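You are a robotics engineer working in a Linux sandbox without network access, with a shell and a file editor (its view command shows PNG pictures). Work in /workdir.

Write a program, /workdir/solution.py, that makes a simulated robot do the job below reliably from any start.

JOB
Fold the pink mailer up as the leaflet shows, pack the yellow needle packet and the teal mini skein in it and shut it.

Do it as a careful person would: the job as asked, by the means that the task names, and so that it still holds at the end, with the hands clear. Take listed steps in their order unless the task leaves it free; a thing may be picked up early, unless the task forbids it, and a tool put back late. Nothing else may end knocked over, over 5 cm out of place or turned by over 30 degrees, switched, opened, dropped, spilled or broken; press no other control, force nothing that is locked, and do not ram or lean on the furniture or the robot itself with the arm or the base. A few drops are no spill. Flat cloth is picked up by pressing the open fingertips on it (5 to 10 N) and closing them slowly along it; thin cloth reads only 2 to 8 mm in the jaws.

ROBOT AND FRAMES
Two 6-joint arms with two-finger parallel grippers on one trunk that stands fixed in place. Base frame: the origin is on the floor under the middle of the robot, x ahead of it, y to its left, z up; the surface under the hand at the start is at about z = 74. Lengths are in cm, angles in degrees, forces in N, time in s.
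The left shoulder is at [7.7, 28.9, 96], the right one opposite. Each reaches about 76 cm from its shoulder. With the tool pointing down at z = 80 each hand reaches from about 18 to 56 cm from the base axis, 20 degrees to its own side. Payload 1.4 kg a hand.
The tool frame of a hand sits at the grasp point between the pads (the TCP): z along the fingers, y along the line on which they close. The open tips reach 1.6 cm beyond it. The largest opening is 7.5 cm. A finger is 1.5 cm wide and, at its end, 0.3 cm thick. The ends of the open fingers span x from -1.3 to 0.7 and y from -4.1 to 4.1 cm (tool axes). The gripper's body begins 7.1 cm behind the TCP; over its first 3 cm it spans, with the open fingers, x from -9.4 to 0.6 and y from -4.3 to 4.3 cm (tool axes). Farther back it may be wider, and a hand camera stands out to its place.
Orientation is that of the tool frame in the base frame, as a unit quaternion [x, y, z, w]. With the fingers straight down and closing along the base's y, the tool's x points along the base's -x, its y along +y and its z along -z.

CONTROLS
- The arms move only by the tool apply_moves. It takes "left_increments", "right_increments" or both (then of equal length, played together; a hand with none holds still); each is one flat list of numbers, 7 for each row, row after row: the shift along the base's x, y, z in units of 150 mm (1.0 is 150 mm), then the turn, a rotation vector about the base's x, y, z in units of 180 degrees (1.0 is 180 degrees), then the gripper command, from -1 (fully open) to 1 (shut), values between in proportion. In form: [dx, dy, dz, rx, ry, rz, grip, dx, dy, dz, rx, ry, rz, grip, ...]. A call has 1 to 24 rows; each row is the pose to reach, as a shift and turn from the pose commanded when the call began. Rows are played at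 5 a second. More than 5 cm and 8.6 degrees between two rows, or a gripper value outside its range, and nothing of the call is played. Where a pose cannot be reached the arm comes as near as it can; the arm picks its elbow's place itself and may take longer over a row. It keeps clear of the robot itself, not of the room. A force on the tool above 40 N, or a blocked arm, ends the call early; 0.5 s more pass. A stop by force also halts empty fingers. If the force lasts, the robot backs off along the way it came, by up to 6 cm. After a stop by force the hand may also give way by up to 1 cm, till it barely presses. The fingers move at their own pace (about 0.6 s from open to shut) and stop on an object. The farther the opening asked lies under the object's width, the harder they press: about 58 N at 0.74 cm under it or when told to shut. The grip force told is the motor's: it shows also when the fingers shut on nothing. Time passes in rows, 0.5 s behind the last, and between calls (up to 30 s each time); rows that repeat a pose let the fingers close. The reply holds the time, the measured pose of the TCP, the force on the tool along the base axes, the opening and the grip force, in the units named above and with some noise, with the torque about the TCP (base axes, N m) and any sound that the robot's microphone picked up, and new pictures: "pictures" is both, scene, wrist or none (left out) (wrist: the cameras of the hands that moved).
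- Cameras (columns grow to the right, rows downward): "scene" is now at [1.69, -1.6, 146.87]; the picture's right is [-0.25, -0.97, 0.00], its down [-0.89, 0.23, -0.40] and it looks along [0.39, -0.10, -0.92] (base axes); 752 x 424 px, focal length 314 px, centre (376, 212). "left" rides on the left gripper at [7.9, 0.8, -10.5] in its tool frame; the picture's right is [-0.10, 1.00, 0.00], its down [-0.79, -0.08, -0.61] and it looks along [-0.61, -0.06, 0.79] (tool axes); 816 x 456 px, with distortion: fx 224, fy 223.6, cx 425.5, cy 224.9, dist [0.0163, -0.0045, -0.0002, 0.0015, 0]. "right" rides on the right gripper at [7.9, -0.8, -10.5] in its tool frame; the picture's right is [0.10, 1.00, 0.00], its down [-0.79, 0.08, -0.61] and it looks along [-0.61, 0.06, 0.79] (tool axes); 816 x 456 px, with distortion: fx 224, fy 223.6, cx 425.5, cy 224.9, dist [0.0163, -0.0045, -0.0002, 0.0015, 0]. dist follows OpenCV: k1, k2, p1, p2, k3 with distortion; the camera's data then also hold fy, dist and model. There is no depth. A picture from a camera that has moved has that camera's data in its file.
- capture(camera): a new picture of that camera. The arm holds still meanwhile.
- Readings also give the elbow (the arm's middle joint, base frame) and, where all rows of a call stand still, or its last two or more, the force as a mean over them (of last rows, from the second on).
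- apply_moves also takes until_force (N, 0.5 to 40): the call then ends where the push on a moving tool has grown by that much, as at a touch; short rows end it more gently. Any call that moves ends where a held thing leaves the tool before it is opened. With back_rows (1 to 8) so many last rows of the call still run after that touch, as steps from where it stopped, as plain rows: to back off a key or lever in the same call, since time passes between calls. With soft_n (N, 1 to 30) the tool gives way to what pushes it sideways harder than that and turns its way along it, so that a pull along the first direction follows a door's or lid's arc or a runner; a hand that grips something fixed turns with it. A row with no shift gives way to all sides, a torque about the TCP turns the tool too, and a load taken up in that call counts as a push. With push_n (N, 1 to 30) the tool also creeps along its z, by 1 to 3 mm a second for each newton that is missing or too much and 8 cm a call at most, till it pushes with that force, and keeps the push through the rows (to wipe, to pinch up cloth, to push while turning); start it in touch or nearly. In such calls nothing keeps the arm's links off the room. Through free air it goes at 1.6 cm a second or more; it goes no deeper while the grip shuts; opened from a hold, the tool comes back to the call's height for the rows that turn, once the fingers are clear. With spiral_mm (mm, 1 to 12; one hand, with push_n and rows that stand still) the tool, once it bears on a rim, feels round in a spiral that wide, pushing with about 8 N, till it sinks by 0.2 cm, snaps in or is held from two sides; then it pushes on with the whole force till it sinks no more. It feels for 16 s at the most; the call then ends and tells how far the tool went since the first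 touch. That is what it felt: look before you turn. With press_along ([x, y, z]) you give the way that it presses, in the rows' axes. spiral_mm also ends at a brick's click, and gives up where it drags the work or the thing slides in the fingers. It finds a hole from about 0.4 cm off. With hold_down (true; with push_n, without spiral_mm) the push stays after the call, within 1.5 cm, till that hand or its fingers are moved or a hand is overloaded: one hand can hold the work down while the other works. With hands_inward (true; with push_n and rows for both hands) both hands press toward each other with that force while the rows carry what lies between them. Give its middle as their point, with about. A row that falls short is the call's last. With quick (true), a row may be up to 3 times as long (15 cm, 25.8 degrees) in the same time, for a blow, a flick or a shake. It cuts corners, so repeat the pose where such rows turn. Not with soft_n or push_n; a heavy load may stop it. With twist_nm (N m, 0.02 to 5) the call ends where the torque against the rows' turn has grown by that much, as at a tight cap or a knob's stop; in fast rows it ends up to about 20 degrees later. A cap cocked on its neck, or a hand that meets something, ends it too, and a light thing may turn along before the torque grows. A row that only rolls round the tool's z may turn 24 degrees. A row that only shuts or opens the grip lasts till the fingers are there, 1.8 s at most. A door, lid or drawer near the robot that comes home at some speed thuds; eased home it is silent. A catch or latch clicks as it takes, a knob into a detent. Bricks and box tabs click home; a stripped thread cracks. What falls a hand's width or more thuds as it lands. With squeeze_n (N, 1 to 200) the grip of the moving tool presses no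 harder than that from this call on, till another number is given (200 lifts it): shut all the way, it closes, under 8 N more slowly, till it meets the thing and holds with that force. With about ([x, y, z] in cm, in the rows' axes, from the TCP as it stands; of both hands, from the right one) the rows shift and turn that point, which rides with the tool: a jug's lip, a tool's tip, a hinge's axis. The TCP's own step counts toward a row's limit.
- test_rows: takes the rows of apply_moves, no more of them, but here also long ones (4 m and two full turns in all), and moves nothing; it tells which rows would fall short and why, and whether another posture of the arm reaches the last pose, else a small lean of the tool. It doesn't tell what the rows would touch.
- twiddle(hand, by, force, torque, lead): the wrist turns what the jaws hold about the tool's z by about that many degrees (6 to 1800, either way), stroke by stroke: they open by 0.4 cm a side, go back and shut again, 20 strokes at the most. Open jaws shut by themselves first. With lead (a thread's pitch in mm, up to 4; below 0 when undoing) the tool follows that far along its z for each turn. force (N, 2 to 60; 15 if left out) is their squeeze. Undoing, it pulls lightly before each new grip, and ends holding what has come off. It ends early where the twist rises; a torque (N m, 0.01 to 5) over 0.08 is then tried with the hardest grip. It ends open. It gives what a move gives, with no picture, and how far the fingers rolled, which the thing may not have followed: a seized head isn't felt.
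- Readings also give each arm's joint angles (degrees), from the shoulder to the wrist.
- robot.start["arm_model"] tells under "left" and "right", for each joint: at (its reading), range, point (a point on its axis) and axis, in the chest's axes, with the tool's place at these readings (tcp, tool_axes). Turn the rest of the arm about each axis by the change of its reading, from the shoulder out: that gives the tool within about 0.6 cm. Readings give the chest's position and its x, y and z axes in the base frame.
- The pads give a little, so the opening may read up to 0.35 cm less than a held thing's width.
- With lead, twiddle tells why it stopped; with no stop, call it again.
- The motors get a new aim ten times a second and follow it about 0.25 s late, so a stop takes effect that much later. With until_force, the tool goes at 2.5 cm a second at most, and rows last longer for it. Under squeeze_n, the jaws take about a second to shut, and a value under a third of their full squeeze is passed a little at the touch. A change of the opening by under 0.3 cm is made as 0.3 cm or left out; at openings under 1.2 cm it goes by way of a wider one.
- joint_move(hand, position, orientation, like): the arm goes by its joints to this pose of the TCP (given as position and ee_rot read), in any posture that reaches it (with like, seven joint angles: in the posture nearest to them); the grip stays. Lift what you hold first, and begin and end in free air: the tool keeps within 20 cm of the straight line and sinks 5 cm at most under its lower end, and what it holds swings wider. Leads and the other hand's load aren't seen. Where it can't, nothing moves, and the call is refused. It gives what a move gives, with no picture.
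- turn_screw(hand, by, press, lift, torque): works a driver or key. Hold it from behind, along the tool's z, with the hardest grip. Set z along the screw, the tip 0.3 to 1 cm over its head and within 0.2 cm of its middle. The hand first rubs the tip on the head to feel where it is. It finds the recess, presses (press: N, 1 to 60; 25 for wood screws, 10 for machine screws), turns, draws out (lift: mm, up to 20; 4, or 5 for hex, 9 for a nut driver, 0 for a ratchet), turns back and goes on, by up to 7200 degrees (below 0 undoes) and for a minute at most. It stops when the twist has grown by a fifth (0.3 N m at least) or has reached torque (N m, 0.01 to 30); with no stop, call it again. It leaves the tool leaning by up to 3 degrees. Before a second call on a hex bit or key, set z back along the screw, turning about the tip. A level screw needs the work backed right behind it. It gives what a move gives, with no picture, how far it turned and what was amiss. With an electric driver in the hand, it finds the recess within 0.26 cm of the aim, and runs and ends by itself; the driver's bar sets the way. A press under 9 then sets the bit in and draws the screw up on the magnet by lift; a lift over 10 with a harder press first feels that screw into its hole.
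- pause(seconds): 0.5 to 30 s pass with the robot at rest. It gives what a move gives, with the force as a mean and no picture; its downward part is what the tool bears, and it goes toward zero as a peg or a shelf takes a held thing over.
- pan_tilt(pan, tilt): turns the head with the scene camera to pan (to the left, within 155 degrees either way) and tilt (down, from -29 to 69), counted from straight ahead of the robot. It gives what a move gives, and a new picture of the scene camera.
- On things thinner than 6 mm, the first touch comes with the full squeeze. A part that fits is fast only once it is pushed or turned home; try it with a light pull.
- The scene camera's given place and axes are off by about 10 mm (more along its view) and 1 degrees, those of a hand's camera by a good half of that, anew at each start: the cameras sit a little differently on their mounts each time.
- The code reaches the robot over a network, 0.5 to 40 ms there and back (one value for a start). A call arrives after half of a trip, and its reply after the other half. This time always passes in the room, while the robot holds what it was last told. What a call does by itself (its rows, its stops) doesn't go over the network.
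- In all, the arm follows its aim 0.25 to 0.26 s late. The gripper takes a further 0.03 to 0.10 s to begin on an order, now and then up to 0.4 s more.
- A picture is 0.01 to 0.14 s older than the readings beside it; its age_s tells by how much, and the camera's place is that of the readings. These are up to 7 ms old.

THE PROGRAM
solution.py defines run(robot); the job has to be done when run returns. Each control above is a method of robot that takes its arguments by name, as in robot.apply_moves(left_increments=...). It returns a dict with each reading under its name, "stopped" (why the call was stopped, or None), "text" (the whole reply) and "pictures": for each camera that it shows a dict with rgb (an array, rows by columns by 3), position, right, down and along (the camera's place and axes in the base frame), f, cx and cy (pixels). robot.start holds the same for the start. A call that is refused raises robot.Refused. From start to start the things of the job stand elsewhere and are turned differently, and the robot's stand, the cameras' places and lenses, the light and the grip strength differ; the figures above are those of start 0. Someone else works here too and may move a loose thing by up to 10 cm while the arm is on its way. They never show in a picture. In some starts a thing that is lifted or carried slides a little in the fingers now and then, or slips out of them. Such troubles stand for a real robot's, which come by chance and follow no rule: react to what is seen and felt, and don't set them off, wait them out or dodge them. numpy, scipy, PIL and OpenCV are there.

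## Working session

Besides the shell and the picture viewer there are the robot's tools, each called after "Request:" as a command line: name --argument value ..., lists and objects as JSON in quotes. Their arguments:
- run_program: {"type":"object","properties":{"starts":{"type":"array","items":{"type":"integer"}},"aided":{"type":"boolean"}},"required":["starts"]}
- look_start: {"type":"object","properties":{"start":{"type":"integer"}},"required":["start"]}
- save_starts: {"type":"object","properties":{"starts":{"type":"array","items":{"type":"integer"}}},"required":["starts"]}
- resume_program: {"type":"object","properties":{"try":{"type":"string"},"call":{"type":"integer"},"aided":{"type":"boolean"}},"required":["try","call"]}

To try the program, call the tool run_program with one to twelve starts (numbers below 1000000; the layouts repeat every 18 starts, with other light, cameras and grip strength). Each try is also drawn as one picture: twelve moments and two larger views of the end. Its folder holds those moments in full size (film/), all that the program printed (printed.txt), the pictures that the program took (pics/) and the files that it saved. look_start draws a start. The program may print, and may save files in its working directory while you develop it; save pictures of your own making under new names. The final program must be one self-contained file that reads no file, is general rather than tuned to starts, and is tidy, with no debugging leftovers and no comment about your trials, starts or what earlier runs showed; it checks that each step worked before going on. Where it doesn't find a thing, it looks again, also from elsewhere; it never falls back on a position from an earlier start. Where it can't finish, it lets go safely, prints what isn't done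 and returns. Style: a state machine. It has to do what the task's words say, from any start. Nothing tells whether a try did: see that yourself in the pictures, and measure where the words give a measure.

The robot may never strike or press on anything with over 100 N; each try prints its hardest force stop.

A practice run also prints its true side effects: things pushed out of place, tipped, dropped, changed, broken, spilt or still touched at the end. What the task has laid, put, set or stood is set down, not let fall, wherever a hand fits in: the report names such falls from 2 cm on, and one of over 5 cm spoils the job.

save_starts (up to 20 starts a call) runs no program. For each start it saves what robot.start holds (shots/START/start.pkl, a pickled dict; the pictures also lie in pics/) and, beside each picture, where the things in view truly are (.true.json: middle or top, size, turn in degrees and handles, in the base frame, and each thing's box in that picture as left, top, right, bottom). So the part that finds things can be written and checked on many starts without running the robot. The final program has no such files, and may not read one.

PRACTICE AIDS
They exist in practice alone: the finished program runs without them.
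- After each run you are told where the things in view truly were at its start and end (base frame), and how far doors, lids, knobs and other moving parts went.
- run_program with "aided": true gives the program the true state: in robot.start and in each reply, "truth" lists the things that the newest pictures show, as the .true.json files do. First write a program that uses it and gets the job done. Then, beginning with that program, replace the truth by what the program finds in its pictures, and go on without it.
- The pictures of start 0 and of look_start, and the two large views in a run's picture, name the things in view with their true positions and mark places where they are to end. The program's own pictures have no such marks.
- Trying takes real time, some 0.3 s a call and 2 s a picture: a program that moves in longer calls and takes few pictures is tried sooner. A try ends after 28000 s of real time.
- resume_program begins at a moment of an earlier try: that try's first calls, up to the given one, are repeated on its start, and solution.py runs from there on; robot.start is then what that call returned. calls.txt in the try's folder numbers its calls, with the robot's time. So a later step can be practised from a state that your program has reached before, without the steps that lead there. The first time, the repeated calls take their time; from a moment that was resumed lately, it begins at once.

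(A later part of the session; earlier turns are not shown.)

```bash
cd /workdir && cat p1.py; cat e23.py; cat x.sh d.sh pr.sh
```

```text
A=np.array
def pinch_lift(g,h,crease,away,length,R0,finger,angles,squeeze=14,press=24,behind=.9,wait=12):
    crease,away=A([*crease,0.]),A([*away,0.]); anchor=crease-behind*away+[0,0,.2]; axis=np.cross(away,[0,0,1])
    def P(th,w=None,f=0,z=0):
        d=A([behind+length*np.cos(np.radians(th)),length*np.sin(np.radians(th))-CARD]); span=np.linalg.norm(d)-.15 if w is None else w
        return g.on(h,anchor+[0,0,z],spin(axis*np.degrees(np.arctan2(d[1],d[0])))@R0,w or 3,(0,0,-f),fingertip(finger,span))
    g.move(**{h:P(0,7.5,z=3)}); g.lg('over')
    g.move(step=.5,**{h:[P(0,7.5),P(0,7.5,8)]})
    g.move(squeeze=squeeze,**{h:P(0,f=press)}); g.lg('pinched')
    g.move(step=.4,**{h:[P(th,f=press) for th in angles]}); g.call('pause',seconds=wait); g.lg(f'th{angles[-1]} w{g.reading[h+"_grip_width"]:.2f}')
    p=g.arms[h].aim; g.move(squeeze=200,**{h:p.moved(width=7.5)}); g.move(**{h:p.moved((0,0,4),7.5)}); g.lg('open')
def hold(g,h,u,v,R,w=7.5,f=22):
    g.move(**{h:g.on(h,(u,v,3),R,w)}); g.move(step=.7,**{h:[g.on(h,(u,v,.15),R,w),g.on(h,(u,v,.1),R,w,(0,0,-f))]})
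LOW=fingertip(-1,7.5)
def back_arc(g,h,a,u,r=13,f=2.3,off=0):
    c,s=np.cos(np.radians(a)),np.sin(np.radians(a)); return g.on(h,(u,5.9+r*c+off*s,r*s-off*c),attitude(0,66,a/2),7.5,(0,-f*s,f*c),LOW)
def ear_pose(h,g,end,phi,hand=None,w=0,out=0,f=0,gam=30,u=12.2,r=3.5,yaw=-90):
    R=attitude(yaw,gam,end*((phi if hand is None else hand)-90)); c,s=np.cos(np.radians(phi)),np.sin(np.radians(phi))
    return g.on(h,A([u,end*(5.9+r*c),.15+r*s])-out*R[:,2],R,w,(0,0,-f))
def front_arc(g,h,a,R,u=4,r=4.9,off=.35,f=5):
    c,s=np.cos(np.radians(a)),np.sin(np.radians(a)); return g.on(h,(u,-5.9-r*c-off*s,.15+r*s-off*c),attitude(90,np.interp(a,(50,120),(12,30)),np.interp(a,(10,50),(35,40))),0,(0,f*max(s,.8*(a<90)),f*c))
def overfold_back(g,top=158):
    h='right'; R=attitude(75,15,22); RP=attitude(70,18,-3)
    g.move(left=[g.on('left',(0,-1,.3),R,0),g.on('left',(2,-2,8),R,0),g.on('left',(24,0,14),attitude(20,20),7.5)],right=g.on(h,(24,12,12),attitude(0,45,10),5))
    g.move(right=ear_pose(h,g,1,45,68,5,8)); g.look('right','left')
    g.move(step=1,right=ear_pose(h,g,1,45,68,5))
    g.move(right=ear_pose(h,g,1,55,68,0)); g.move(right=ear_pose(h,g,1,72)); g.belief.x[36]=44.5; g.move(step=1,right=ear_pose(h,g,1,85)); g.lg('dragged',ang=dict(back=85,RW=14))
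    g.move(step=1,right=[ear_pose(h,g,1,a,f=2) for a in (100,120,135,143)]); g.lg('over',ang=dict(back=142))
    g.call('pause',seconds=15)
    g.move(step=1,right=[ear_pose(h,g,1,a) for a in (120,100,82)]); g.lg('back',ang=dict(back=82))
    g.move(right=[ear_pose(h,g,1,82,w=4),ear_pose(h,g,1,82,w=4,out=8)])
def front_lift(g):
    h='right'
    g.move(right=[g.on(h,(20,0,14),attitude(0,20),7.5),g.on(h,(10,-8,10),attitude(60,20),7.5)],left=park(g,'left',7.5)); g.call('pause',seconds=.5); g.view('scene'); g.look('right','left'); g.lg('look',ang=dict(back=90,RW=14))
    g.save()
    pinch_lift(g,h,(6,-5.9),(0,-1),6.26,attitude(90,25,6),-1,(6,12,18,23,28),squeeze=19,press=25,behind=.75)
    g.look('right')
def front_wall(g,top=140):
    h='right'; U=6; HP=(-3,2)
    def arc(a,f,back=0):
        ahead=np.interp(a,(10,50),(38,45)); psi=np.radians(max(a,90-ahead)); d=np.interp(a,(50,100),(.7,1.1)); w=np.interp(a,(60,130),(2.2,1.3)); inward=np.interp(a,(20,110),(8,38)); a=np.radians(a)
        n=A([0,np.sin(psi),np.cos(psi)]); p=A([U,-5.9-6.26*np.cos(a)+d*np.cos(psi),.15+6.26*np.sin(a)-d*np.sin(psi)])-.3*n+[0,-back,0]
        p[2]=max(p[2],.55)
        return g.on(h,p,attitude(90,inward,ahead),w,f*n,fingertip(1,w))
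    def holder(fv,f=10): return g.on('left',(*HP,.2),RH,0,(0,-fv,-f))
    T=fingertip(1,2.2)
    g.move(right=arc(9,0,1).moved((0,0,3),2.2)); g.lg('ready',tr=T,ang=dict(front=10,back=79,RW=14))
    hold_base(g,'left',*HP)
    g.move(step=.7,right=arc(9,0,1)); g.lg('before',tr=T)
    g.move(step=.5,right=arc(9,3),left=holder(1)); g.lg('under',tr=T)
    for a in (20,40,60,80,100,125,top):
        g.move(step=.8,right=[arc(x,5.5) for x in (a-7,a)],left=holder(2)); g.lg(f'a{a}',tr=T,ang=dict(front=a))
    g.call('pause',seconds=15);  g.lg('15s',tr=T)
    g.move(step=1,right=[arc(x,0) for x in (140,120,100,80,60)],left=holder(0)); g.lg('back',tr=T,ang=dict(front=90))
    g.move(right=[g.arms['right'].aim.moved((-1,0,3)),park(g,'right')]); leave_base(g,'left',*HP); g.view('scene'); g.look('right','left'); g.save()
RH=attitude(90,35,2)
def park(g,h,w=0): return g.on(h,(19,-5,14),attitude(10,20,10),w)
def hold_base(g,h,u=2,v=0,f=10,R=RH):
    g.move(**{h:[g.on(h,(u+5,-1,11),R,0),g.on(h,(u,-1,4),R,0),g.on(h,(u,v,2),R,0)]}); g.move(step=.7,**{h:[g.on(h,(u,v,.3),R,0),g.on(h,(u,v,.2),R,0,(0,0,-f))]})
def leave_base(g,h,u=2,v=0,R=RH):
    g.move(step=1.5,**{h:[g.on(h,(u,v,.6),R,0),g.on(h,(u,v,2),R,0),g.on(h,(u,-1,4),R,0)]}); g.move(**{h:[g.on(h,(u+5,-1,11),R,0),park(g,h)]})
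def ear_arc(g,h,end,e,f=0,r=4.3,z=2.6,off=.5):
    c,s=np.cos(np.radians(e)),np.sin(np.radians(e))
    ahead=np.interp(e,(0,140),(0,25) if end>0 else (22,-8))
    return g.on(h,(9+r*c+off*s,end*(5.9+.15*z-r*s+off*c),z),attitude(-75,np.interp(e,(0,60),(40,30)) if end>0 else 30,ahead),0,(-f*s,-f*c*end,0))
def ears(g,h,top=140,wait=10):
    S=h[0].upper(); F=g.belief.frame()[1]; out=F[:,0]*-SIGN[h]
    for end,n in ((1,S+'BE'),(-1,S+'FE')):
        p=ear_arc(g,h,end,-26 if end>0 else -16)
        if end>0: g.move(**{h:[p.moved(8*out-4*F[:,1]+[0,0,7]),p.moved(5*out+[0,0,1])]}); g.lg('beside'); g.move(step=1.5,**{h:p})
        else: g.move(**{h:p.moved([0,0,6])}); g.lg('above'); g.move(step=1.5,**{h:p})
        g.lg('behind')
        for a in (45,90,top):
            g.move(step=.8,**{h:[ear_arc(g,h,end,x,2) for x in (a-30,a-15,a)]}); g.lg(f'e{a}',ang={n:a})
        g.call('pause',seconds=wait)
        g.move(step=1.2,**{h:[ear_arc(g,h,end,x) for x in (120,100,80,55)]}); g.lg('back',ang={n:80})
        g.move(**{h:ear_arc(g,h,end,55).moved(2*out+[0,0,6])}); g.lg('up')
def chain_pt(al,be,ga,r):
    p=A([9.33,CARD/2]); t=0
    for a,l in ((al,6.3),(be,.7),(ga,r)): t+=np.radians(a); p=p+l*A([np.cos(t),np.sin(t)])
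    return p,t
def att2(lean,ahead): return turn(1,lean)@attitude(0,0,ahead)
def roll_pose(g,h,al,bg,lean,w,ahead,f=0,r=4.8,v=-.5):
    p,t=chain_pt(al,bg/2,bg/2,r); n=A([-np.sin(t),np.cos(t)]); p=p-.35*n
    return g.on(h,(p[0],v,p[1]),att2(lean,ahead),w,(f*n[0],0,f*n[1]),fingertip(1,w))
def scoop_pose(g,h,al,bg,back=0,f=0,d=.9,floor=.65):
    p,t=chain_pt(al,bg/2,bg/2,6.07); psi=max(t,np.radians(51)); n=A([-np.sin(psi),np.cos(psi)]); p=p-d*A([np.cos(psi),np.sin(psi)])-.45*n+[back,0]
    return g.on(h,(p[0],-.5,max(p[1],floor)),att2(52,0),0,(f*n[0],0,f*n[1]))
def feel_table(g,h,pose,tip=TIP):
    g.move(step=.6,**{h:[pose,pose.moved(force=(0,0,-4))]}); P=g.pose(h); z=(P.p+P.R@tip)[2]-TABLE; print('   table at',round(z,2),g.reading[h+'_force']); return z
def side_wall(g,h):
    S=h[0].upper(); o=OTHER[h]; an=lambda a,b:{S+'O':a,S+'T':b/2,S+'I':b/2}; T=lambda w:{'t'+h[0]:fingertip(1,w)}
    pinch_lift(g,h,(16.33,-2),(1,0),6.07,attitude(0,0,28),1,(6,12,18,24,30,36),behind=.5,press=22,squeeze=14)
    g.move(**{h:scoop_pose(g,h,0,12,1.2).moved((0,0,4),0)}); g.look(h); g.save()
    z=feel_table(g,h,scoop_pose(g,h,0,12,1.2,floor=.8))+.2
    g.move(step=.6,**{h:scoop_pose(g,h,0,8,1,floor=z)}); g.lg('before',ang=an(0,14))
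    g.move(step=.5,**{h:scoop_pose(g,h,0,10,0,1,floor=z)}); g.lg('under')
    g.move(step=.6,**{h:[scoop_pose(g,h,5,22,0,1.5),scoop_pose(g,h,15,26,0,1.5)]}); g.lg('a15',ang=an(15,26))
    g.move(step=1,**{h:[scoop_pose(g,h,25,28,0,1.5,1.1),roll_pose(g,h,40,28,50,0,10,1.5)]}); g.lg('a40',ang=an(40,28))
    for al,bg,lean,w,ah in ((55,28,48,3.5,20),(70,28,46,7.5,25),(90,30,45,7.5,28),(90,50,42,7.5,30),(90,70,38,7.5,30),(90,90,33,7.3,30),(90,110,20,6,30),(90,130,8,4.8,30),(90,150,0,3.4,30)):
        g.move(step=.8,**{h:roll_pose(g,h,al,bg,lean,w,ah,2)}); g.lg(f'r{al}/{bg}',ang=an(al,bg),**T(w))
    g.save()
    P=lambda w:g.on(h,(9.65,-.5,1.6),attitude(0,0,30),w,(0,0,0),fingertip(-1,max(w,1)))
    g.move(step=.5,squeeze=20,**{h:P(2)}); g.lg('w2',ang=an(90,168))
    g.move(step=.5,squeeze=30,**{h:P(0)}); g.call('pause',seconds=2); g.lg(f'w{g.reading[h+"_grip_width"]}',ang=an(90,180))
    g.move(step=.5,squeeze=200,**{h:P(1).moved(width=4)}); g.lg('open'); g.move(**{h:P(1).moved((0,0,7),4)}); g.look(h); g.lg('up'); g.save()
def ear_grip(g,h,phi,ear,w,out=0,f=0,r=3.8,s=3.2):
    T=turn(0,phi-90); R=T@turn(2,90-ear)@attitude(0,0,42); e=np.radians(ear)
    return g.on(h,A([0,5.9,.15])+T@[9+r*np.cos(e),-r*np.sin(e),s]-out*R[:,2],R,w,(0,0,-f))
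def upright(g,h):
    phi,ear=g.belief.angle('back'),g.belief.angle(h+' back ear')
    g.move(**{h:ear_grip(g,h,phi,ear,3.5,7)}); g.lg('above ear'); g.move(step=1.2,**{h:ear_grip(g,h,phi,ear,3.5)}); g.lg('at ear')
    g.move(squeeze=200,**{h:ear_grip(g,h,phi,ear,0)})
    g.move(step=.5,**{h:[ear_grip(g,h,(phi+90)/2,ear,0,f=2),ear_grip(g,h,90,ear,0,f=5)]}); g.lg('upright',ang=dict(back=90))
def nudge_front(g,h):
    R=attitude(80,15,30); g.move(**{h:[g.on(h,(8,-10,9),R,0),g.on(h,(2,-9.5,4.5),R,0)]}); g.lg('before nudge')
    g.move(step=.7,**{h:g.on(h,(3,-6.3,4.5),R,0)}); g.lg('nudged',ang=dict(front=90)); g.move(step=1.5,**{h:[g.on(h,(2,-9,4.5),R,0),g.on(h,(10,-10,9),R,0),park(g,h,7.5)]}); g.lg('left')
def run(robot):
    g=DevRig(robot); g.load('/workdir/runs/028_start6/ck169.pkl'); g.lg('start',ang=dict(front=75,back=73,RW=14,RBE=83,RFE=84,LBE=83,LFE=84))
    upright(g,'left'); nudge_front(g,'right'); g.look('right')
    side_wall(g,'right')
python3 mk.py lib1.py lib2.py lib3.py dev.py dev2.py "$@" && python3 -m py_compile solution.py
sh x.sh p1.py "$@"; python3 dry.py | sed -E 's/[lr].f.\/(base|table):-?0.. ?//g' | grep -E '[a-z]\.|UNRE|Error|done|\{' | cut -c1-220
# pr.sh side [n]: compact printed log of the last run
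d=$(ls -d runs/* | tail -1); case $1 in R) e='s/L \[[^]]*\] \[[^]]*\] R /R /';; L) e='s/ R \[[^]]*\] \[[^]]*\] / /';; *) e='';; esac
sed -E "$e; s/, 74.1\]/]/; s/ +/ /g; s/\[ /[/g" $d/printed.txt | head -${2:-99} | cut -c1-200
```

```bash
cd /workdir && cat lib2.py; cat dev2.py dev.py dry.py
```

```text
from lib1 import *

# ---------------------------------------------------------------- seeing

CAMERA_AT = {side: np.array([7.9, 0.8 * s, -10.45]) for side, s in SIGN.items()}
FINGER_ENDS = np.array([[0.55, 3.93, 1.6], [0.55, -3.93, 1.6]])


def pick(image, pixels):
    pixels = np.atleast_2d(pixels).astype('f4')
    flat = pixels.reshape(len(pixels), -1, 2)
    values = cv2.remap(image, flat[..., 0], flat[..., 1], cv2.INTER_LINEAR, borderMode=cv2.BORDER_REPLICATE)
    return values.reshape(pixels.shape[:-1] + image.shape[2:])


def read_pose(reading, side):
    return np.array(reading[side + '_position'], float), Rot.from_quat(reading[side + '_ee_rot']).as_matrix()


class View:
    """One picture, with its lens and the readings that go with it."""

    def __init__(self, camera, picture, reading):
        self.camera, self.rgb = camera, np.asarray(picture['rgb'])
        self.position = np.array(picture['position'], float)
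        self.axes = Rot.from_matrix(np.c_[picture['right'], picture['down'], picture['along']]).as_matrix()
        self.focal = np.array([picture['f'], picture.get('fy', picture['f'])], float)
        self.centre = np.array([picture['cx'], picture['cy']], float)
        self.dist = np.array(picture.get('dist', np.zeros(5)), float)
        self.joints = {side: inverse(side, *read_pose(reading, side)) for side in SIGN}
        self.widths = {side: reading[side + '_grip_width'] for side in SIGN}
        if camera in SIGN:
            self.mount = read_pose(reading, camera)[1].T @ self.axes
        self.smooth = cv2.GaussianBlur(self.rgb.astype('f4'), (0, 0), 0.7)
        red, green, blue = cv2.split(self.smooth)
        self.pink = red - 1.05 * blue - np.maximum(green - blue, 0)

    def project(self, points, eye, axes):
        local = (points - eye) @ axes
        depth = np.maximum(local[..., 2], 1e-3)
        x, y = np.clip(local[..., 0] / depth, -2.6, 2.6), np.clip(local[..., 1] / depth, -2.6, 2.6)
        k1, k2, p1, p2, k3 = self.dist
        r = x * x + y * y
        gain = 1 + r * (k1 + r * (k2 + r * k3))
        bent = [x * gain + 2 * p1 * x * y + p2 * (r + 2 * x * x), y * gain + p1 * (r + 2 * y * y) + 2 * p2 * x * y]
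        return np.stack(bent, -1) * self.focal + self.centre

    def sees(self, points, eye, axes, border=4):
        local, pixels = (points - eye) @ axes, self.project(points, eye, axes)
        size = np.array(self.rgb.shape[1::-1])
        ahead = (local[..., 2] > 2) & (np.linalg.norm(local[..., :2], axis=-1) < 2.4 * local[..., 2])
        return ahead & np.all((pixels > border) & (pixels < size - 1 - border), -1)


def match_outline(view, eye, axes, angles, reach):
    """Pairs the mailer's outline with the nearest edges of pink: rim indices, pixels, normals, number sought."""
    points, middle, outward, face = rim_points(eye, angles)
    free = np.isinf(cast(eye, middle + .45 * outward, *fold(angles))).all(0)
    i = np.flatnonzero(free & view.sees(points, eye, axes))
    if not len(i):
        return i, np.zeros((0, 2)), np.zeros((0, 2)), 0
    pixels = view.project(points[i], eye, axes)
    along = view.project(points[i] + .05 * np.cross(face[i], outward[i]), eye, axes) - pixels
    normal = unit(np.c_[along[:, 1], -along[:, 0]])
    normal *= np.sign(np.sum(normal * (view.project(points[i] + .05 * outward[i], eye, axes) - pixels), 1))[:, None]
    steps = np.arange(-reach - 3, reach + 3.1, .5)
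    line = pixels[:, None] + steps[None, :, None] * normal[:, None]
    pink, colour = pick(view.pink, line), pick(view.smooth, line)[:, :-12]
    drop, inside, outside, steps = pink[:, 4:-8] - pink[:, 8:-4], pink[:, :-12], pink[:, 12:], steps[6:-6]
    edge = (inside > .18 * colour[..., 0]) & (outside < .5 * inside) & (inside > 12)
    score = np.where(edge, drop / np.maximum(inside, 10), 0) * np.exp(-.5 * (steps / reach) ** 2)
    row, k = np.arange(len(i)), np.clip(score.argmax(1), 1, len(steps) - 2)
    for _ in range(3):
        k = np.clip(k + (drop[row, k + 1] > drop[row, k]) - 1 * (drop[row, k - 1] > drop[row, k]), 1, len(steps) - 2)
    a, b, c = drop[row, k - 1], drop[row, k], drop[row, k + 1]
    offset = steps[k] + .5 * np.clip((a - c) / (2 * np.minimum(a - 2 * b + c, -1e-3)), -1, 1)
    found = pixels + offset[:, None] * normal
    beyond = 4 + .5 * view.focal[0] / ((points[i] - eye) @ axes)[:, 2]
    lit = pick(view.smooth, found + beyond[:, None] * normal)[:, 2] > .85 * colour[row, k, 2]
    keep = (score.max(1) > .25) & lit
    return i[keep], found[keep], normal[keep], len(i)


def find_finger_ends(views):
    """Pixels of the two open fingers' ends: they stay dark while the background changes between views."""
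    view = views[0]
    bright = np.sort([v.rgb.mean(2) for v in views], 0)[round(.8 * (len(views) - 1))].astype('f4')
    ends = []
    for guess in view.project(FINGER_ENDS, CAMERA_AT[view.camera], view.mount):
        x, y = guess.astype(int) - 30
        patch = cv2.resize(bright[y:y + 80, x:x + 60], None, fx=4, fy=4, interpolation=cv2.INTER_CUBIC)
        level = cv2.threshold(np.clip(patch, 0, 255).astype('u1'), 0, 1, cv2.THRESH_OTSU)[0]
        for _ in range(2):
            labels = cv2.connectedComponents((patch < level).astype('u1'))[1]
            rows, columns = np.nonzero(labels == np.bincount(labels[-1][labels[-1] > 0], minlength=2).argmax())
            top = rows.min()
            middle = columns[rows < top + 10].mean()
            above = patch[max(top - 24, 0):max(top - 12, 1), max(int(middle) - 10, 0):int(middle) + 10]
            level = (np.median(patch[rows, columns][rows < top + 60]) + np.median(above)) / 2
        ends.append([x + (middle + .5) / 4 - .5, y + top / 4 - .5])
    return np.array(ends)


class Belief:
    """Kalman estimate of the arms' joint offsets, the cameras' mounts, and the mailer's pose and fold angles."""

    OFFSETS = {'left': slice(0, 6), 'right': slice(6, 12)}
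    MOUNT = {'left': slice(12, 18), 'right': slice(18, 24), 'scene': slice(24, 30)}
    SHIFT = {'left': slice(30, 33), 'right': slice(33, 36)}
    POSE, ANGLES = slice(36, 42), slice(42, 42 + len(PANELS))
    BACKLASH = np.array([.1, .12, .1, .15, .2, .3])

    def __init__(self):
        self.x = np.zeros(self.ANGLES.stop)
        self.x[self.POSE] = [40, 0, TABLE, 0, 0, -90]
        spread = ([1.2, 1, 1, 3, 3, 3] * 2 + [.5] * 12 + [1, 1, 1.5, 1, 1, 1]
                  + [.5] * 6 + [20, 20, .05, .05, .05, 90] + [.02] * len(PANELS))
        link = np.eye(len(self.x))
        for side, s in SIGN.items():
            p, _, points, axes = chain(side, inverse(side, np.array([35, 10 * s, 85.]), DOWN))
            link[self.SHIFT[side], self.OFFSETS[side]] = -np.radians(np.cross(axes, p - points)).T
        self.cov = link @ np.diag(np.square(spread)) @ link.T

    def reset(self, k, value, spread):
        self.x[k], self.cov[k, :], self.cov[:, k] = value, 0, 0
        self.cov[k, k] = spread ** 2

    def expect(self, panel, angle, spread):
        self.reset(self.ANGLES.start + PANEL[panel], angle, spread)

    def place(self, x, y, yaw, spread, spread_yaw):
        for k, value, s in ((0, x, spread), (1, y, spread), (5, yaw, spread_yaw)):
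            self.reset(self.POSE.start + k, value, s)

    def loosen(self, spread, spread_yaw):
        for k, s in ((0, spread), (1, spread), (5, spread_yaw)):
            self.cov[self.POSE.start + k, self.POSE.start + k] += s ** 2

    def angle(self, panel):
        return self.x[self.ANGLES][PANEL[panel]]

    def spread(self, panel):
        return np.sqrt(np.diag(self.cov)[self.ANGLES][PANEL[panel]])

    def frame(self, x=None):
        pose = (self.x if x is None else x)[self.POSE]
        return pose[:3].copy(), spin([pose[3], pose[4], 0]) @ turn(2, pose[5])

    def camera(self, view, x=None, lash=np.zeros(6)):
        """The camera's true place and axes in the base frame."""
        x = self.x if x is None else x
        mount = x[self.MOUNT[view.camera]]
        if view.camera == 'scene':
            return view.position + view.axes @ (mount[:3] + .1 * lash[:3]), view.axes @ spin(mount[3:] + .1 * lash[3:])
        p, R = forward(view.camera, view.joints[view.camera] + x[self.OFFSETS[view.camera]] + lash)
        p = p + x[self.SHIFT[view.camera]]
        return p + R @ (CAMERA_AT[view.camera] + mount[:3]), R @ spin(mount[3:]) @ view.mount

    def eye(self, view, x=None, lash=np.zeros(6)):
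        """The camera's place and axes in the mailer frame."""
        (origin, frame), (p, R) = self.frame(x), self.camera(view, x, lash)
        return frame.T @ (p - origin), frame.T @ R

    def learn_finger_ends(self, views):
        view, seen = views[0], find_finger_ends(views).ravel()
        k = self.MOUNT[view.camera]

        def predict(mount):
            return view.project(FINGER_ENDS, CAMERA_AT[view.camera] + mount[:3], spin(mount[3:]) @ view.mount).ravel()

        x = self.x.copy()
        for _ in range(3):
            slope = np.zeros((4, len(x)))
            slope[:, k] = np.array([(predict(x[k] + 1e-3 * e) - predict(x[k])) / 1e-3 for e in np.eye(6)]).T
            gain = self.cov @ slope.T @ np.linalg.inv(slope @ self.cov @ slope.T + .6 ** 2 * np.eye(4))
            x = self.x + gain @ (seen - predict(x[k]) + slope @ (x - self.x))
        self.x, self.cov = x, self.cov - gain @ slope @ self.cov

    def linearise(self, view, x, lash, i, found, normal):
        """Distances of the matched edges from the predicted outline, and their slopes over state and backlash."""
        eye, axes = self.eye(view, x, lash)
        angles = x[self.ANGLES]
        points = rim_points(eye, angles, i)[0]

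        def miss(points, eye, axes):
            return np.sum((view.project(points, eye, axes) - found) * normal, 1)

        error, full = miss(points, eye, axes), np.r_[x, lash]
        slope = np.zeros((len(i), len(full)))
        used = np.r_[self.MOUNT[view.camera], self.POSE, len(x):len(full)]
        if view.camera in SIGN:
            used = np.r_[used, self.OFFSETS[view.camera], self.SHIFT[view.camera]]
        for k, step in zip(used, 1e-3 * np.eye(len(full))[used]):
            moved = full + step
            slope[:, k] = (miss(points, *self.eye(view, moved[:-6], moved[-6:])) - error) / 1e-3
        for k in np.flatnonzero(np.diag(self.cov)[self.ANGLES] > .01):
            bent = rim_points(eye, angles + 1e-2 * np.eye(len(angles))[k], i)[0]
            slope[:, self.ANGLES.start + k] = np.clip((miss(bent, eye, axes) - error) / 1e-2, -20, 20)
        return error, slope

    def fit(self, views, reaches, start=None):
        """Fits the outline in the views: state, covariance, and the number of edge points that agree."""
        n = len(self.x)
        prior = np.diag(np.r_[np.zeros(n), np.tile(self.BACKLASH ** -2, len(views))])
        prior[:n, :n] = np.linalg.inv(self.cov)
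        mean = np.r_[self.x, np.zeros(6 * len(views))]
        state = mean.copy()
        if start is not None:
            state[:n] = start
        for reach in reaches:
            slots = [np.r_[:n, n + 6 * j:n + 6 * j + 6] for j in range(len(views))]
            matches = [match_outline(view, *self.eye(view, state[:n], state[slot[n:]]), state[self.ANGLES], reach)
                       for view, slot in zip(views, slots)]
            scale = max(.6, reach / 4)
            for _ in range(2):
                info, pull, agree = prior.copy(), prior @ (state - mean), 0
                for view, slot, match in zip(views, slots, matches):
                    if len(match[0]):
                        error, slope = self.linearise(view, state[:n], state[slot[n:]], *match[:3])
                        weight = (1 + (error / scale) ** 2) ** -2 / (2 * scale) ** 2
                        info[np.ix_(slot, slot)] += slope.T @ (slope * weight[:, None])
                        pull[slot] += slope.T @ (weight * error)
                        agree += int(np.sum(abs(error) < 1.2))
                state = state - np.linalg.solve(info, pull)
        return state[:n], np.linalg.inv(info)[:n, :n], agree

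    def update(self, views, reaches=(8, 5, 3, 3)):
        self.x, self.cov, agree = self.fit(views, reaches)
        return agree

from dev import *
from lib3 import *
def short(n): return n.replace(' wall','').replace('lid wing','wing').replace('tuck ','')
class DevRig(Rig):
    def __init__(s,robot):
        super().__init__(robot); s.n=0; s.truth={}; s.note(robot.start); s.logq=[]; s.film=[]
    def note(s,r):
        for t in r.get('truth') or []: s.truth[t['name'].replace('pink mailer ','')]=t
    def call(s,control,**a):
        r=super().call(control,**a); s.n+=1; s.note(r)
        if r.get('stopped'): print('   STOP',s.n,r['stopped'][:150])
        for l in r['text'].split('\n'):
            if any(w in l for w in ('sound','click','thud','heard','short','crack')): print('   SAYS',s.n,l[:200])
        if control=='apply_moves':
            for h in SIGN:
                if h+'_increments' in a: s.logq.append((s.n,h,inverse(h,*s.arms[h].sent),s.joints_read(h),s.arms[h].joints,s.arms[h].lead.copy(),np.array(r[h+'_force']),np.array(r[h+'_wrist_torque']),s.arms[h].aim.force))
        return r
    def angles(s):
        ab=lambda n:''.join(w[0] for w in short(n).split()).upper() if ' ' in short(n) else short(n)
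        return ' '.join(f"{ab(n)}={t['now']:.0f}" for n,t in sorted(s.truth.items()) if 'now' in t and abs(t['now'])>0.6)
    def at(s,h,u,v,z,R,w=None,tip=TIP,f=(0,0,0)):
        o,F=s.belief.frame(); return Pose(o+F@[u,v,z]-F@R@tip,F@R,w,F@np.array(f,float))
    def tip(s,h,tip=TIP):
        o,F=s.belief.frame(); P=s.pose(h); return F.T@(P.p+P.R@tip-o)
    def snap(s,tag):
        m=s.truth['pink mailer']; a=np.zeros(len(PANELS))
        for n,t in s.truth.items():
            if 'now' in t: a[PANEL[short(n)]]=t['now']
        s.film.append((f'{s.n} {tag}',np.array(m['centre'])-[0,0,.1],turn(2,m['yaw']),a,{h:(s.pose(h).p,s.pose(h).R,s.reading[h+'_grip_width']) for h in SIGN}))
        pickle.dump(s.film,open('film.pkl','wb'))
    def lg(s,tag,tl=TIP,tr=TIP,ang=None):
        F=s.belief.frame()[1]; m=s.truth.get('pink mailer',{}); s.snap(tag)
        print(s.n,tag,'L',s.tip('left',tl).round(1),(F.T@s.reading['left_force']).round().astype(int),'R',s.tip('right',tr).round(1),(F.T@s.reading['right_force']).round().astype(int),m.get('centre'),m.get('yaw'),m.get('tilt',''),s.angles())
    def look(s,*cams,loose=(.3,1),reaches=(20,12,8,5,3,3)):
        if type(s.robot).__name__=='Fake': return
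        V=[s.view(c) for c in cams]; B=s.belief; m=s.truth['pink mailer']; o=B.x[B.POSE]
        if np.hypot(*(o[:2]-m['centre'][:2]))>.6 or abs(wrap(o[5]-m['yaw']))>2: B.place(*m['centre'][:2],m['yaw'],.5,1)
        B.loosen(*loose)
        for n,t in s.truth.items():
            if 'now' in t: B.expect(short(n),t['now'],1)
        n=B.update(V,reaches); print('   look',n,B.x[B.POSE][[0,1,5]],m['centre'][:2],m['yaw']); return V
    def jm(s,h,P):
        q=s.joints_for(h,P); p,R=forward(h,q); a=s.arms[h]; w=a.aim.width
        a.sent=(p,R); s.call('joint_move',hand=h,position=p.tolist(),orientation=Rot.from_matrix(R).as_quat().tolist()); a.joints=q; a.lead=np.zeros(6); a.trim=np.zeros(6); a.aim=Pose(P.p,P.R,w)
    def save(s):
        r=s.robot; s.robot=None; rd=s.reading; s.reading=None
        pickle.dump(dict(x=s.belief.x,cov=s.belief.cov,n=s.n,truth=s.truth,logq=s.logq,arms={h:(a.sent,a.joints,a.lead,a.trim,(a.aim.p,a.aim.R,a.aim.width,a.aim.force)) for h,a in s.arms.items()}),open(f'ck{s.n}.pkl','wb')); s.robot=r; s.reading=rd; print('saved',s.n)
    def load(s,path):
        d=pickle.load(open(path,'rb')); s.belief.x,s.belief.cov,s.n=d['x'],d['cov'],d['n']; s.truth={**d['truth'],**s.truth}
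        for h,t in d['arms'].items():
            a=s.arms[h]; a.sent,a.joints,a.lead,a.trim=t[:4]; a.aim=Pose(*t[4])
def lean(yaw=0,tu=0,tv=0):
    "in the mailer frame: yaw about own axis (0: camera toward the front), then tips lean toward +u, +v"
    return turn(0,tv)@turn(1,-tu)@turn(2,90+yaw)@DOWN
def devcal(g):
    m=g.truth['pink mailer']; B=g.belief; B.place(*m['centre'][:2],m['yaw'],.5,1)
    for h,s in SIGN.items():
        p=[30.,35.*s,100.]; g.call('joint_move',hand=h,position=p,orientation=[0,1,0,0]); a=g.arms[h]; a.sent=(np.array(p),DOWN); a.joints=inverse(h,*a.sent); a.aim=Pose(p,DOWN,7.5)
    V={h:[] for h in SIGN}
    for h,s in SIGN.items():
        for u,v,z,yaw,tu,tv in ((-10,-3,12,-20,0,0),(-9,1,7,-80,15,0),(-6,3,6,-40,35,10),(-6,0,8,10,30,0),(-9,0,6,0,-10,20)):
            g.move(**{h:g.at(h,s*u,v,z,lean(s*yaw,s*tu,tv),7.5)}); V[h].append(g.view(h))
        g.move(**{h:g.at(h,-20*s,-5,16,lean(-20*s,10*s,10))})
    for h in SIGN: B.learn_finger_ends(V[h])
    import copy; B0=copy.deepcopy(B); order=[V[h][k] for k in range(5) for h in SIGN]
    print([B.update([v],(30,20,12,8,5,3,3)) for v in order]); B.x,B.cov,n=B0.fit(order,(8,5,3,3),B.x); print(n,B.x[:12],B.x[B.POSE])
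from lib2 import *
import pickle, time, sys
np.set_printoptions(precision=2,suppress=True,linewidth=200)
def draw(B,view,z=1,x=None):
    x=B.x if x is None else x
    eye,axes=B.eye(view,x); ang=x[B.ANGLES]
    im=cv2.resize(view.rgb,None,fx=z,fy=z,interpolation=cv2.INTER_CUBIC); X,X0,n,N=rim_points(eye,ang)
    v=(cast(eye,X0-.1*n,*fold(ang)).min(0)>.985)&view.sees(X,eye,axes)
    for q in view.project(X[v],eye,axes): cv2.circle(im,tuple(((q+.5)*z-.5).round().astype(int).tolist()),1 if z>1 else 0,(0,255,0),-1)
    for q in match_outline(view,eye,axes,ang,3)[1]: cv2.circle(im,tuple(((q+.5)*z-.5).round().astype(int).tolist()),1,(0,0,255),-1)
    return np.ascontiguousarray(im[...,::-1])
# dry.py : runs solution.py against ideal kinematics, prints worst joint margins per call
import sys,pickle,numpy as np
import solution as S
from scipy.spatial.transform import Rotation as Rot
class Fake:
    class Refused(Exception): pass
    def __init__(s):
        s.start=pickle.load(open('shots/6/start.pkl','rb')); s.r=dict(s.start); s.r['stopped']=None; s.r['text']=''; s.r['truth']=[]; s.rig=None; s.start['truth']=[]
    def reply(s):
        r=dict(s.r)
        for h,a in s.rig.arms.items():
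            r[h+'_position'],r[h+'_ee_rot']=a.sent[0],Rot.from_matrix(a.sent[1]).as_quat(); r[h+'_force']=[0,0,0]; r[h+'_grip_width']=a.aim.width
        return r
    def __getattr__(s,name): return lambda **k: s.reply()
f=Fake(); init=S.DevRig.__init__
def ini(s,robot): init(s,robot); f.rig=s
S.DevRig.__init__=ini; S.DevRig.save=lambda s:None
cmd=S.Rig.command; worst={}
def command(s,side,pose):
    q=s.joints_for(side,pose); m=S.joint_margin(q)
    if q is None or m<8 or q[2]<35: worst[side]=(pose.p,q)
    if q is None: print('UNREACHABLE',side,pose.p); return s.arms[side].sent
    return cmd(s,side,pose)
S.Rig.command=command
def lg(s,tag,*a,ang=None,**k):
    if worst: print(tag,worst); worst.clear()
    import geo; o,F=s.belief.frame(); s.dryang.update(ang or {})
    st=geo.State(o,F,geo.angs(**s.dryang),{h:(a.aim.p,a.aim.R,a.aim.width) for h,a in s.arms.items()},tag); print(len(s.film),tag,st.clear())
    s.film.append((tag,o,F,st.ang,st.hands)); pickle.dump(s.film,open('film.pkl','wb'))
S.DevRig.lg=lg; S.DevRig.dryang={}
S.View=lambda *a:type("V",(),{})()
S.Rig.view=lambda s,c:S.View()
S.run(f); print('dry done',worst)
```

```bash
cd /workdir && cat geo.py show.py opt.py; for f in e16 e17 e18 e24; do echo "## $f"; cat $f.py; done; ls runs | tail -12
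```

```text
# offline geometry: hand hulls, clearance, z-buffer renderer (dev only)
from dev import *
from lib3 import Pose, TIP
from scipy.spatial import ConvexHull
import itertools, functools
def box(x,y,z): return np.array(list(itertools.product(x,y,z)),float)
def tube(a,b,r,n=10):
    a,b=np.array(a,float),np.array(b,float); d=unit(b-a); e=unit(np.cross(d,[.3,.5,.81])); f=np.cross(d,e)
    return np.array([c+r*(np.cos(t)*e+np.sin(t)*f) for t in np.arange(n)*2*np.pi/n for c in (a,b)])
def hand_parts(side,w):
    parts={}
    for s,n in ((1,'f+'),(-1,'f-')):
        f=np.array([[.6,0,1.6],[-.3,0,1.6],[.6,.3,1.6],[-.3,.3,1.6],[.6,0,-6.3],[.6,2.1,-6.3],[-9.4,0,-6.3],[-9.4,2.1,-6.3],[-9.4,0,-5.5],[-9.4,1.9,-5.5]])
        f[:,1]=s*(f[:,1]+w/2); parts[n]=f
    parts['body']=box((-9.4,.6),(-4.3,4.3),(-9.5,-6.3)); parts['motor']=tube((-4.4,0,-9.5),(-4.4,0,-20),2.9)
    y=.8*SIGN[side]; parts['cam']=box((7.6,10.4),(y-1.4,y+1.4),(-13.3,-10.4)); parts['rod']=box((-2,8),(-.6,.6),(-12.6,-11.4))
    return parts
def arm_parts(side,p,R,w,arm=True):
    parts={n:p+P@R.T for n,P in hand_parts(side,w).items()}
    q=inverse(side,p,R)
    if q is not None and arm:
        _,_,J,A=chain(side,q)
        parts['link']=tube(J[3],J[4],3.3); parts['swaym']=tube(J[4]-4*A[4],J[4]+4*A[4],3); parts['pitchm']=tube(J[3]-4*A[3],J[3]+4*A[3],3.2); parts['fore']=tube(J[2],J[3],3.3)
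    return parts
def panel_grid(step=.3):
    out=[]
    for i,m in enumerate(PANEL_MASKS):
        k=int(step*10); r,c=np.nonzero(m[::k,::k]); P=np.c_[c*step-25,r*step-15,0*r]
        o=np.array(list(PANELS.values())[i][3],float); E=[a+(b-a)*t for a,b in zip(o,np.roll(o,-1,0)) for t in np.arange(0,1,.15/np.linalg.norm(b-a))]
        out.append(np.r_[P,np.c_[E,np.zeros(len(E))]])
    return out
GRID=panel_grid()
AB={n:(''.join(w[0] for w in n.split()).upper() if ' ' in n else n) for n in PANELS}
def angs(**k):
    a=np.zeros(len(PANELS))
    for n,i in PANEL.items(): a[i]=k.get(AB[n],0)
    return a
def sdist(P,X):
    eq=ConvexHull(P).equations; return (X@eq[:,:3].T+eq[:,3]).max(1)
def surf(P,step=.8):
    out=[]
    for t in P[ConvexHull(P).simplices]:
        n=int(max(np.linalg.norm(t-np.roll(t,1,0),axis=1))/step)+1
        W=np.array([(i,j,n-i-j) for i in range(n+1) for j in range(n+1-i)])/n; out.append(W@t)
    return np.concatenate(out)
class State:
    "o,F: mailer frame; ang: fold angles; hands: side -> (p,R,w) true, base frame"
    def __init__(s,o,F,ang,hands,tag=''): s.o,s.F,s.ang,s.hands,s.tag=np.array(o,float),F,ang,hands,tag
    def parts(s): return {h:{n:(P-s.o)@s.F for n,P in arm_parts(h,*v).items()} for h,v in s.hands.items()}
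    def clear(s,lim=.6):
        T,S=fold(s.ang); X=[g@t.T+d for g,t,d in zip(GRID,T,S)]; out=[]; parts=s.parts()
        for h,pp in parts.items():
            for n,P in pp.items():
                lo,hi=P.min(0)-lim-.2,P.max(0)+lim+.2
                for name,x in zip(PANELS,X):
                    x=x[np.all((x>lo)&(x<hi),1)]
                    if len(x):
                        d=sdist(P,x).min()-CARD/2
                        if d<lim: out.append(f'{h[0]}.{n}/{AB[name]}:{d:.1f}')
                if P[:,2].min()<(lim if n[0]!='f' or n=='fore' else .1): out.append(f'{h[0]}.{n}/table:{P[:,2].min():.1f}')
                W=P@s.F.T+s.o; d=np.maximum(surf(W)[:,0]-16,surf(W)[:,2]-84).min() if W[:,0].min()<20 else 9
                if d<3: out.append(f'{h[0]}.{n}/platform:{d:.1f}')
            q=inverse(h,*s.hands[h][:2])
            if q is None or joint_margin(q)<10 or q[2]<38: out.append(f'{h[0]}.q:{None if q is None else q.round().astype(int).tolist()}')
        if len(parts)==2:
            best=(9,)
            for n,P in parts['left'].items():
                x=None
                for m,Q in parts['right'].items():
                    if np.all(P.min(0)<Q.max(0)+4) and np.all(Q.min(0)<P.max(0)+4):
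                        x=surf(P) if x is None else x; best=min(best,(sdist(Q,x).min(),n,m))
            if best[0]<3.5: out.append(f'l.{best[1]}/r.{best[2]}:{best[0]:.1f}')
        return ' '.join(out)
    def tris(s):
        T,S=fold(s.ang); out=[]
        for i,(name,(_,_,_,o)) in enumerate(PANELS.items()):
            o=np.array(o,float); P=np.r_[np.c_[o,np.full(len(o),-CARD/2)],np.c_[o,np.full(len(o),CARD/2)]]@T[i].T+S[i]
            col=(110,200,255) if 'ear' in name else (255,170,190) if 'inner' in name else (150,230,200) if 'wing' in name or name=='flap' else (170,160,255)
            out+=[(t,col) for t in P[ConvexHull(P).simplices]]
        for h,pp in s.parts().items():
            for n,P in pp.items():
                if n=='fore': continue
                col=np.array((200,130,90) if h=='left' else (90,150,90))*(1.25 if n=='f+' else 1)
                out+=[(t,col) for t in P[ConvexHull(P).simplices]]
        return out
    def render(s,view,c=(0,0,6),span=44,W=400,H=300):
        az,el={'front':(0,0),'top':(0,90),'right':(90,0),'left':(-90,0),'back':(180,0)}.get(view,view)
        A=turn(2,az)@turn(0,-el); r,f,u=A.T; k=W/span; im=np.full((H,W,3),255,'u1'); Z=np.full((H,W),1e9); L=unit(-f+.6*u+.35*r)
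        pr=lambda P:np.c_[W/2+k*(P-c)@r,H/2-k*(P-c)@u,(P-c)@f]
        for g in range(-30,31,5):
            for seg in ([[g,-30,0],[g,30,0]],[[-30,g,0],[30,g,0]]): q=pr(np.array(seg,float)).round().astype(int); cv2.line(im,q[0,:2].tolist(),q[1,:2].tolist(),(215,215,215))
        for t,col in s.tris():
            q=pr(t); x0,y0=np.maximum(q[:,:2].min(0).astype(int),0); x1,y1=np.minimum(q[:,:2].max(0).astype(int)+2,[W,H])
            M=np.c_[q[:,:2],np.ones(3)]
            if x1<=x0 or y1<=y0 or abs(np.linalg.det(M))<1e-3: continue
            yy,xx=np.mgrid[y0:y1,x0:x1]; b=np.stack([xx,yy,0*xx+1],-1)@np.linalg.inv(M); z=b@q[:,2]; m=(b.min(-1)>-1e-6)&(z<Z[y0:y1,x0:x1])
            n=unit(np.cross(t[1]-t[0],t[2]-t[0])); Z[y0:y1,x0:x1][m]=z[m]; im[y0:y1,x0:x1][m]=np.clip(np.array(col)*(.5+.5*abs(n@L)),0,255)
        Zc=np.minimum(Z,500); im[abs(cv2.Laplacian(Zc,cv2.CV_64F))>.8]//=2
        cv2.putText(im,f'{s.tag} {view}',(3,12),0,.42,(0,0,200),1); return im
def sheet(states,views,out='v/a.png',cols=None,**k):
    ims=[s.render(v,**k) for s in states for v in views]; cols=cols or (len(views) if len(views)>2 else 4)
    while len(ims)%cols: ims.append(ims[0]*0+255)
    cv2.imwrite(out,np.vstack([np.hstack(ims[i:i+cols]) for i in range(0,len(ims),cols)]))
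def lean(yaw=0,tu=0,tv=0): return turn(0,tv)@turn(1,-tu)@turn(2,90+yaw)@DOWN
def mk(ang,x=37,tag='',yaw=-90,**hands):
    "hands: side=(u,v,z,R,w[,tip])"
    o,F=np.array([x,0,74.]),turn(2,yaw); H={}
    for h,(u,v,z,R,w,*t) in hands.items(): H[h]=(o+F@[u,v,z]-F@R@(t[0] if t else TIP),F@R,w)
    return State(o,F,ang,H,tag)
from lib3 import attitude, fingertip
def mo(ang,x=40,tag='',yaw=-90,**hands):
    "like Rig.on: side=(point,R,w[,tip]), left mirrored"
    o,F=np.array([x,0,74.]),turn(2,yaw); H={}
    for h,(pt,R,w,*t) in hands.items():
        M=F*[-SIGN[h],1,1]; H[h]=(o+M@(np.array(pt,float)-R@(t[0] if t else TIP)),M@R*[1,-SIGN[h],1],w)
    return State(o,F,angs(**ang),H,tag)
def quiet(c): return ' '.join(w for w in c.split(' ') if not (w[2:3]=='f' and w[3] in '+-' and any(k in w for k in ('/base','/table'))))
# show.py run idx,idx views [span cu cv cz]: renders logged moments
from geo import *
import glob
f=pickle.load(open(glob.glob(f'runs/{sys.argv[1]}*/film.pkl')[0] if sys.argv[1]!='dry' else 'film.pkl','rb')); S=[State(o,F,a,H,t) for t,o,F,a,H in f]
if len(sys.argv)<3:
    for i,s in enumerate(S): print(i,s.tag,s.clear())
else:
    S=[S[int(i)] for i in sys.argv[2].split(',')]; k=dict(span=float(sys.argv[4]),c=np.array(sys.argv[5:8],float)) if len(sys.argv)>4 else {}
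    for s in S: print(s.tag,s.clear())
    sheet(S,[tuple(map(float,v.split(':'))) if ':' in v else v for v in sys.argv[3].split(',')],**k)
# offline: which attitude keeps a hand clear?
from geo import *
@functools.lru_cache(None)
def eqs(side,w): return {n:ConvexHull(P).equations for n,P in hand_parts(side,w).items()}
COARSE=[g[::2] for g in GRID]
def cloud(ang):
    T,S=fold(angs(**ang)); X=[g@t.T+d for g,t,d in zip(COARSE,T,S)]
    return np.concatenate(X),np.concatenate([np.full(len(x),i) for i,x in enumerate(X)])
def score(X,idx,side,pt,R,w,tip=TIP,x=44,near=1.6,other=None,say=False):
    M=np.diag([-SIGN[side],1,1.]); pt=np.array(pt,float); p=M@(pt-R@tip); Rm=M@R*[1,-SIGN[side],1]; F=turn(2,-90); o=np.array([x,0,74.])
    q=inverse(side,o+F@p,F@Rm); res={'q':-9 if q is None else min(joint_margin(q)/8,(q[2]-28)/8)}
    if res['q']<0 and not say: return res['q']
    keep=np.linalg.norm(X-M@pt,axis=1)>near; L=(X[keep]-p)@Rm; I=idx[keep]; m=(abs(L[:,1])<8)&(L[:,2]<4)&(L[:,2]>-24)&(abs(L[:,0])<13); L,I=L[m],I[m]; names=list(AB.values())
    O=None if other is None else (other-p)@Rm
    for n,E in eqs(side,w).items():
        if len(L):
            d=(L@E[:,:3].T+E[:,3]).max(1)-CARD/2
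            if n[0]=='f': d=d*np.clip(3/np.linalg.norm(L-tip,axis=1),.4,3)*2.5
            k=d.argmin(); res[n+'/'+names[I[k]]]=d[k]
        if O is not None: res[n+'/other']=(O@E[:,:3].T+E[:,3]).max(1).min()-1
    for n,P in arm_parts(side,o+F@p,F@Rm,w).items():
        z=P[:,2]-74
        res[n+'/table']=(z[4:] if n in('f+','f-') else z).min()
        res[n+'/plat']=np.maximum(P[:,0]-16,P[:,2]-84).min()-1
        if n in('link','swaym','pitchm','fore'):
            Q=(P-o)@F; c=Q.mean(0); mm=np.linalg.norm(X-c,axis=1)<(16 if n=='fore' else 9)
            if mm.any(): res[n+'/card']=sdist(Q,X[mm]).min()
    if say: return ' '.join(f'{k}:{v:.1f}' for k,v in sorted(res.items(),key=lambda t:t[1])[:3])
    return min(res.values())
def hand_cloud(side,pt,R,w,x=44,tip=TIP):
    st=mo({},x,**{side:(pt,R,w,tip)}); return np.concatenate([surf(P,1.5) for n,P in st.parts()[side].items() if n!='fore'])
def best(ang,pt,w=0,tip=TIP,side='right',yaws=range(-105,151,15),inw=range(-30,61,15),ahd=range(-30,61,15),top=5,**k):
    X,idx=cloud(ang); r=sorted(((score(X,idx,side,pt,attitude(*a),w,tip,**k),a) for a in itertools.product(yaws,inw,ahd)),reverse=True)
    for s,a in r[:top]: print('  ',a,score(X,idx,side,pt,attitude(*a),w,tip,say=True,**k))
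def check(ang,pt,a,w=0,tip=TIP,side='right',**k):
    X,idx=cloud(ang); return score(X,idx,side,pt,attitude(*a) if len(np.shape(a))==1 else a,w,tip,say=True,**k)
## e16
def drag2(g,pts,x,y,yaw,f=6,mu=.35,w=0):
    B=g.belief; a=B.x[B.POSE][[0,1,5]].copy(); b=np.array([x,y,yaw]); Rw={h:turn(0,-10*s)@DOWN for h,s in SIGN.items()}
    def P(h,z,f=(0,0,0)):
        o,F=B.frame(); return Pose(o+F@[*pts[h],z]-Rw[h]@TIP,Rw[h],w,f)
    g.move(**{h:P(h,4) for h in SIGN}); g.move(step=.7,**{h:P(h,.29,(0,0,-f)) for h in SIGN}); g.lg('press')
    path={h:[] for h in SIGN}
    for t in np.linspace(0,1,9)[1:]:
        old={h:P(h,0).p for h in SIGN}; B.x[np.array([36,37,41])]=a+t*(b-a)
        for h in SIGN: path[h].append(P(h,.29,f*(mu*unit(P(h,0).p-old[h])-[0,0,1])))
    g.move(step=1,**path); g.lg('dragged')
    g.move(**{h:P(h,.29) for h in SIGN});g.move(**{h:P(h,5) for h in SIGN})
def run(robot):
    g=DevRig(robot); g.load('/workdir/runs/009_start6/ck25.pkl'); h='right'
    g.view('scene'); pts=dict(left=(-12.5,0),right=(12.5,0))
    drag2(g,pts,38,0,-42,6); g.look('right'); 
    drag2(g,pts,36,0,-105,10); g.look('right')
    drag2(g,pts,32,0,-90,4); g.look('right','left'); g.lg('end')
    g.save()
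    g.move(left=g.at('left',-8,0,3,lean(0,15),7.5)); g.move(step=.7,left=g.at('left',-8,0,.29,lean(0,0),7.5,f=(0,0,-28)))
    for R,w in ((lean(0),0),(lean(0,-30),0),(lean(0,0,25),0),(lean(0),5)):
        g.move(right=g.at(h,12,-3,2,R,w)); g.move(step=.7,right=g.at(h,12,-3,.29,R,w,f=(0,0,-8)))
        for u,v in ((12,-6),(12,-8),(15,-3),(19,-3)):
            g.move(step=.5,right=g.at(h,u,v,.29,R,w,f=(0,0,-8))); F=g.belief.frame()[1].T@g.reading['right_force']; print(g.tip(h),F,round(np.hypot(*F[:2])/F[2],2),g.truth['pink mailer']['centre'])
        g.move(right=g.at(h,17,-3,2,R,w))
## e17
def run(robot):
    g=DevRig(robot); g.load('/workdir/runs/020_start6/ck45.pkl'); h='right'
    g.move(left=g.on('left',(20,0,12),attitude(0,15),7.5),right=g.on(h,(12,14,8),attitude(0,0,20),7.5)); g.view('scene')
    pinch_lift(g,h,(8.2,19),(1,0),5.48,attitude(0,0,28),1,(5,10,15,20,27,35))
    R=turn(2,-15)@attitude(0,52)
    g.move(right=[g.on(h,(18,18,7),attitude(0,20,15),0),g.on(h,(16,18.5,2),R,0)]); g.save()
    g.move(left=g.on('left',(5,0,8),attitude(75,15,22),0)); hold(g,'left',0,-.5,attitude(75,15,22),0)
    g.move(step=.7,right=g.on(h,(15.5,18.5,.5),R,0)); g.lg('before',ang=dict(RW=20))
    g.move(step=.7,right=g.on(h,(10.5,18.5,.6),R,0,(-2,0,0))); g.lg('under',ang=dict(RW=45))
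    for a in (20,40,60,80,100):
        g.move(step=1.5,right=[back_arc(g,h,x,10.5,R) for x in (a-10,a)]); g.lg(f'a{a}',ang=dict(back=a-8,lid=12,RW=25))
    g.call('pause',seconds=5);  g.lg('5s')
    g.move(step=1.5,right=[back_arc(g,h,x,11,R,f=0) for x in (80,60,45)]+[back_arc(g,h,45,18,R,f=0)]); g.lg('back',ang=dict(back=50,lid=3))
    g.save()
## e18
def run(robot):
    g=DevRig(robot); g.load('/workdir/runs/021_start6/ck59.pkl'); h='right'
    R=attitude(0,66)
    g.move(right=[g.on(h,(18,18.5,4),R,7.5,tip=LOW)],left=g.on('left',(5,0,8),attitude(75,15,22),0)); g.view('scene')
    hold(g,'left',0,-1,attitude(75,15,22),0,18)
    g.move(step=1,right=g.on(h,(15.5,18.5,.5),R,tip=LOW)); g.lg('before',tr=LOW,ang=dict(RW=11))
    g.move(step=.7,right=g.on(h,(11.2,18.5,.5),R,tip=LOW)); g.lg('under',tr=LOW,ang=dict(RW=16))
    for a in (20,40,60,80,95):
        g.move(step=1.5,right=[back_arc(g,h,x,11) for x in (a-10,a)]); g.lg(f'a{a}',tr=LOW,ang=dict(back=a-8,lid=12,RW=25))
    g.call('pause',seconds=5);  g.lg('5s',tr=LOW)
    g.move(step=1.5,right=[back_arc(g,h,x,11,f=0) for x in (80,60,42)]+[back_arc(g,h,42,18,f=0)]); g.lg('back',tr=LOW,ang=dict(back=50,lid=3))
    g.save()
## e24
def run(robot):
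    g=DevRig(robot); g.load('/workdir/runs/024_start6/ck101.pkl')
    front_wall(g)
    g.lg=lambda tag,*a,lg=g.lg,**k: lg(tag,*a,**k) if tag in ('e147','back','parked') or type(robot).__name__=='Fake' else None
    hold_base(g,'left'); ears(g,'right',147,12)
    g.move(right=park(g,'right')); leave_base(g,'left'); g.view('scene'); g.look('right','left')
    hold_base(g,'right'); ears(g,'left',147,12)
    g.move(left=park(g,'left')); leave_base(g,'right'); g.view('scene'); g.look('right','left'); g.lg('parked'); g.save()
022_start6
023_start6
024_start6
025_start6
026_start6
027_start6
028_start6
029_start6
030_start6
031_start6
032_start6
033_start6
```

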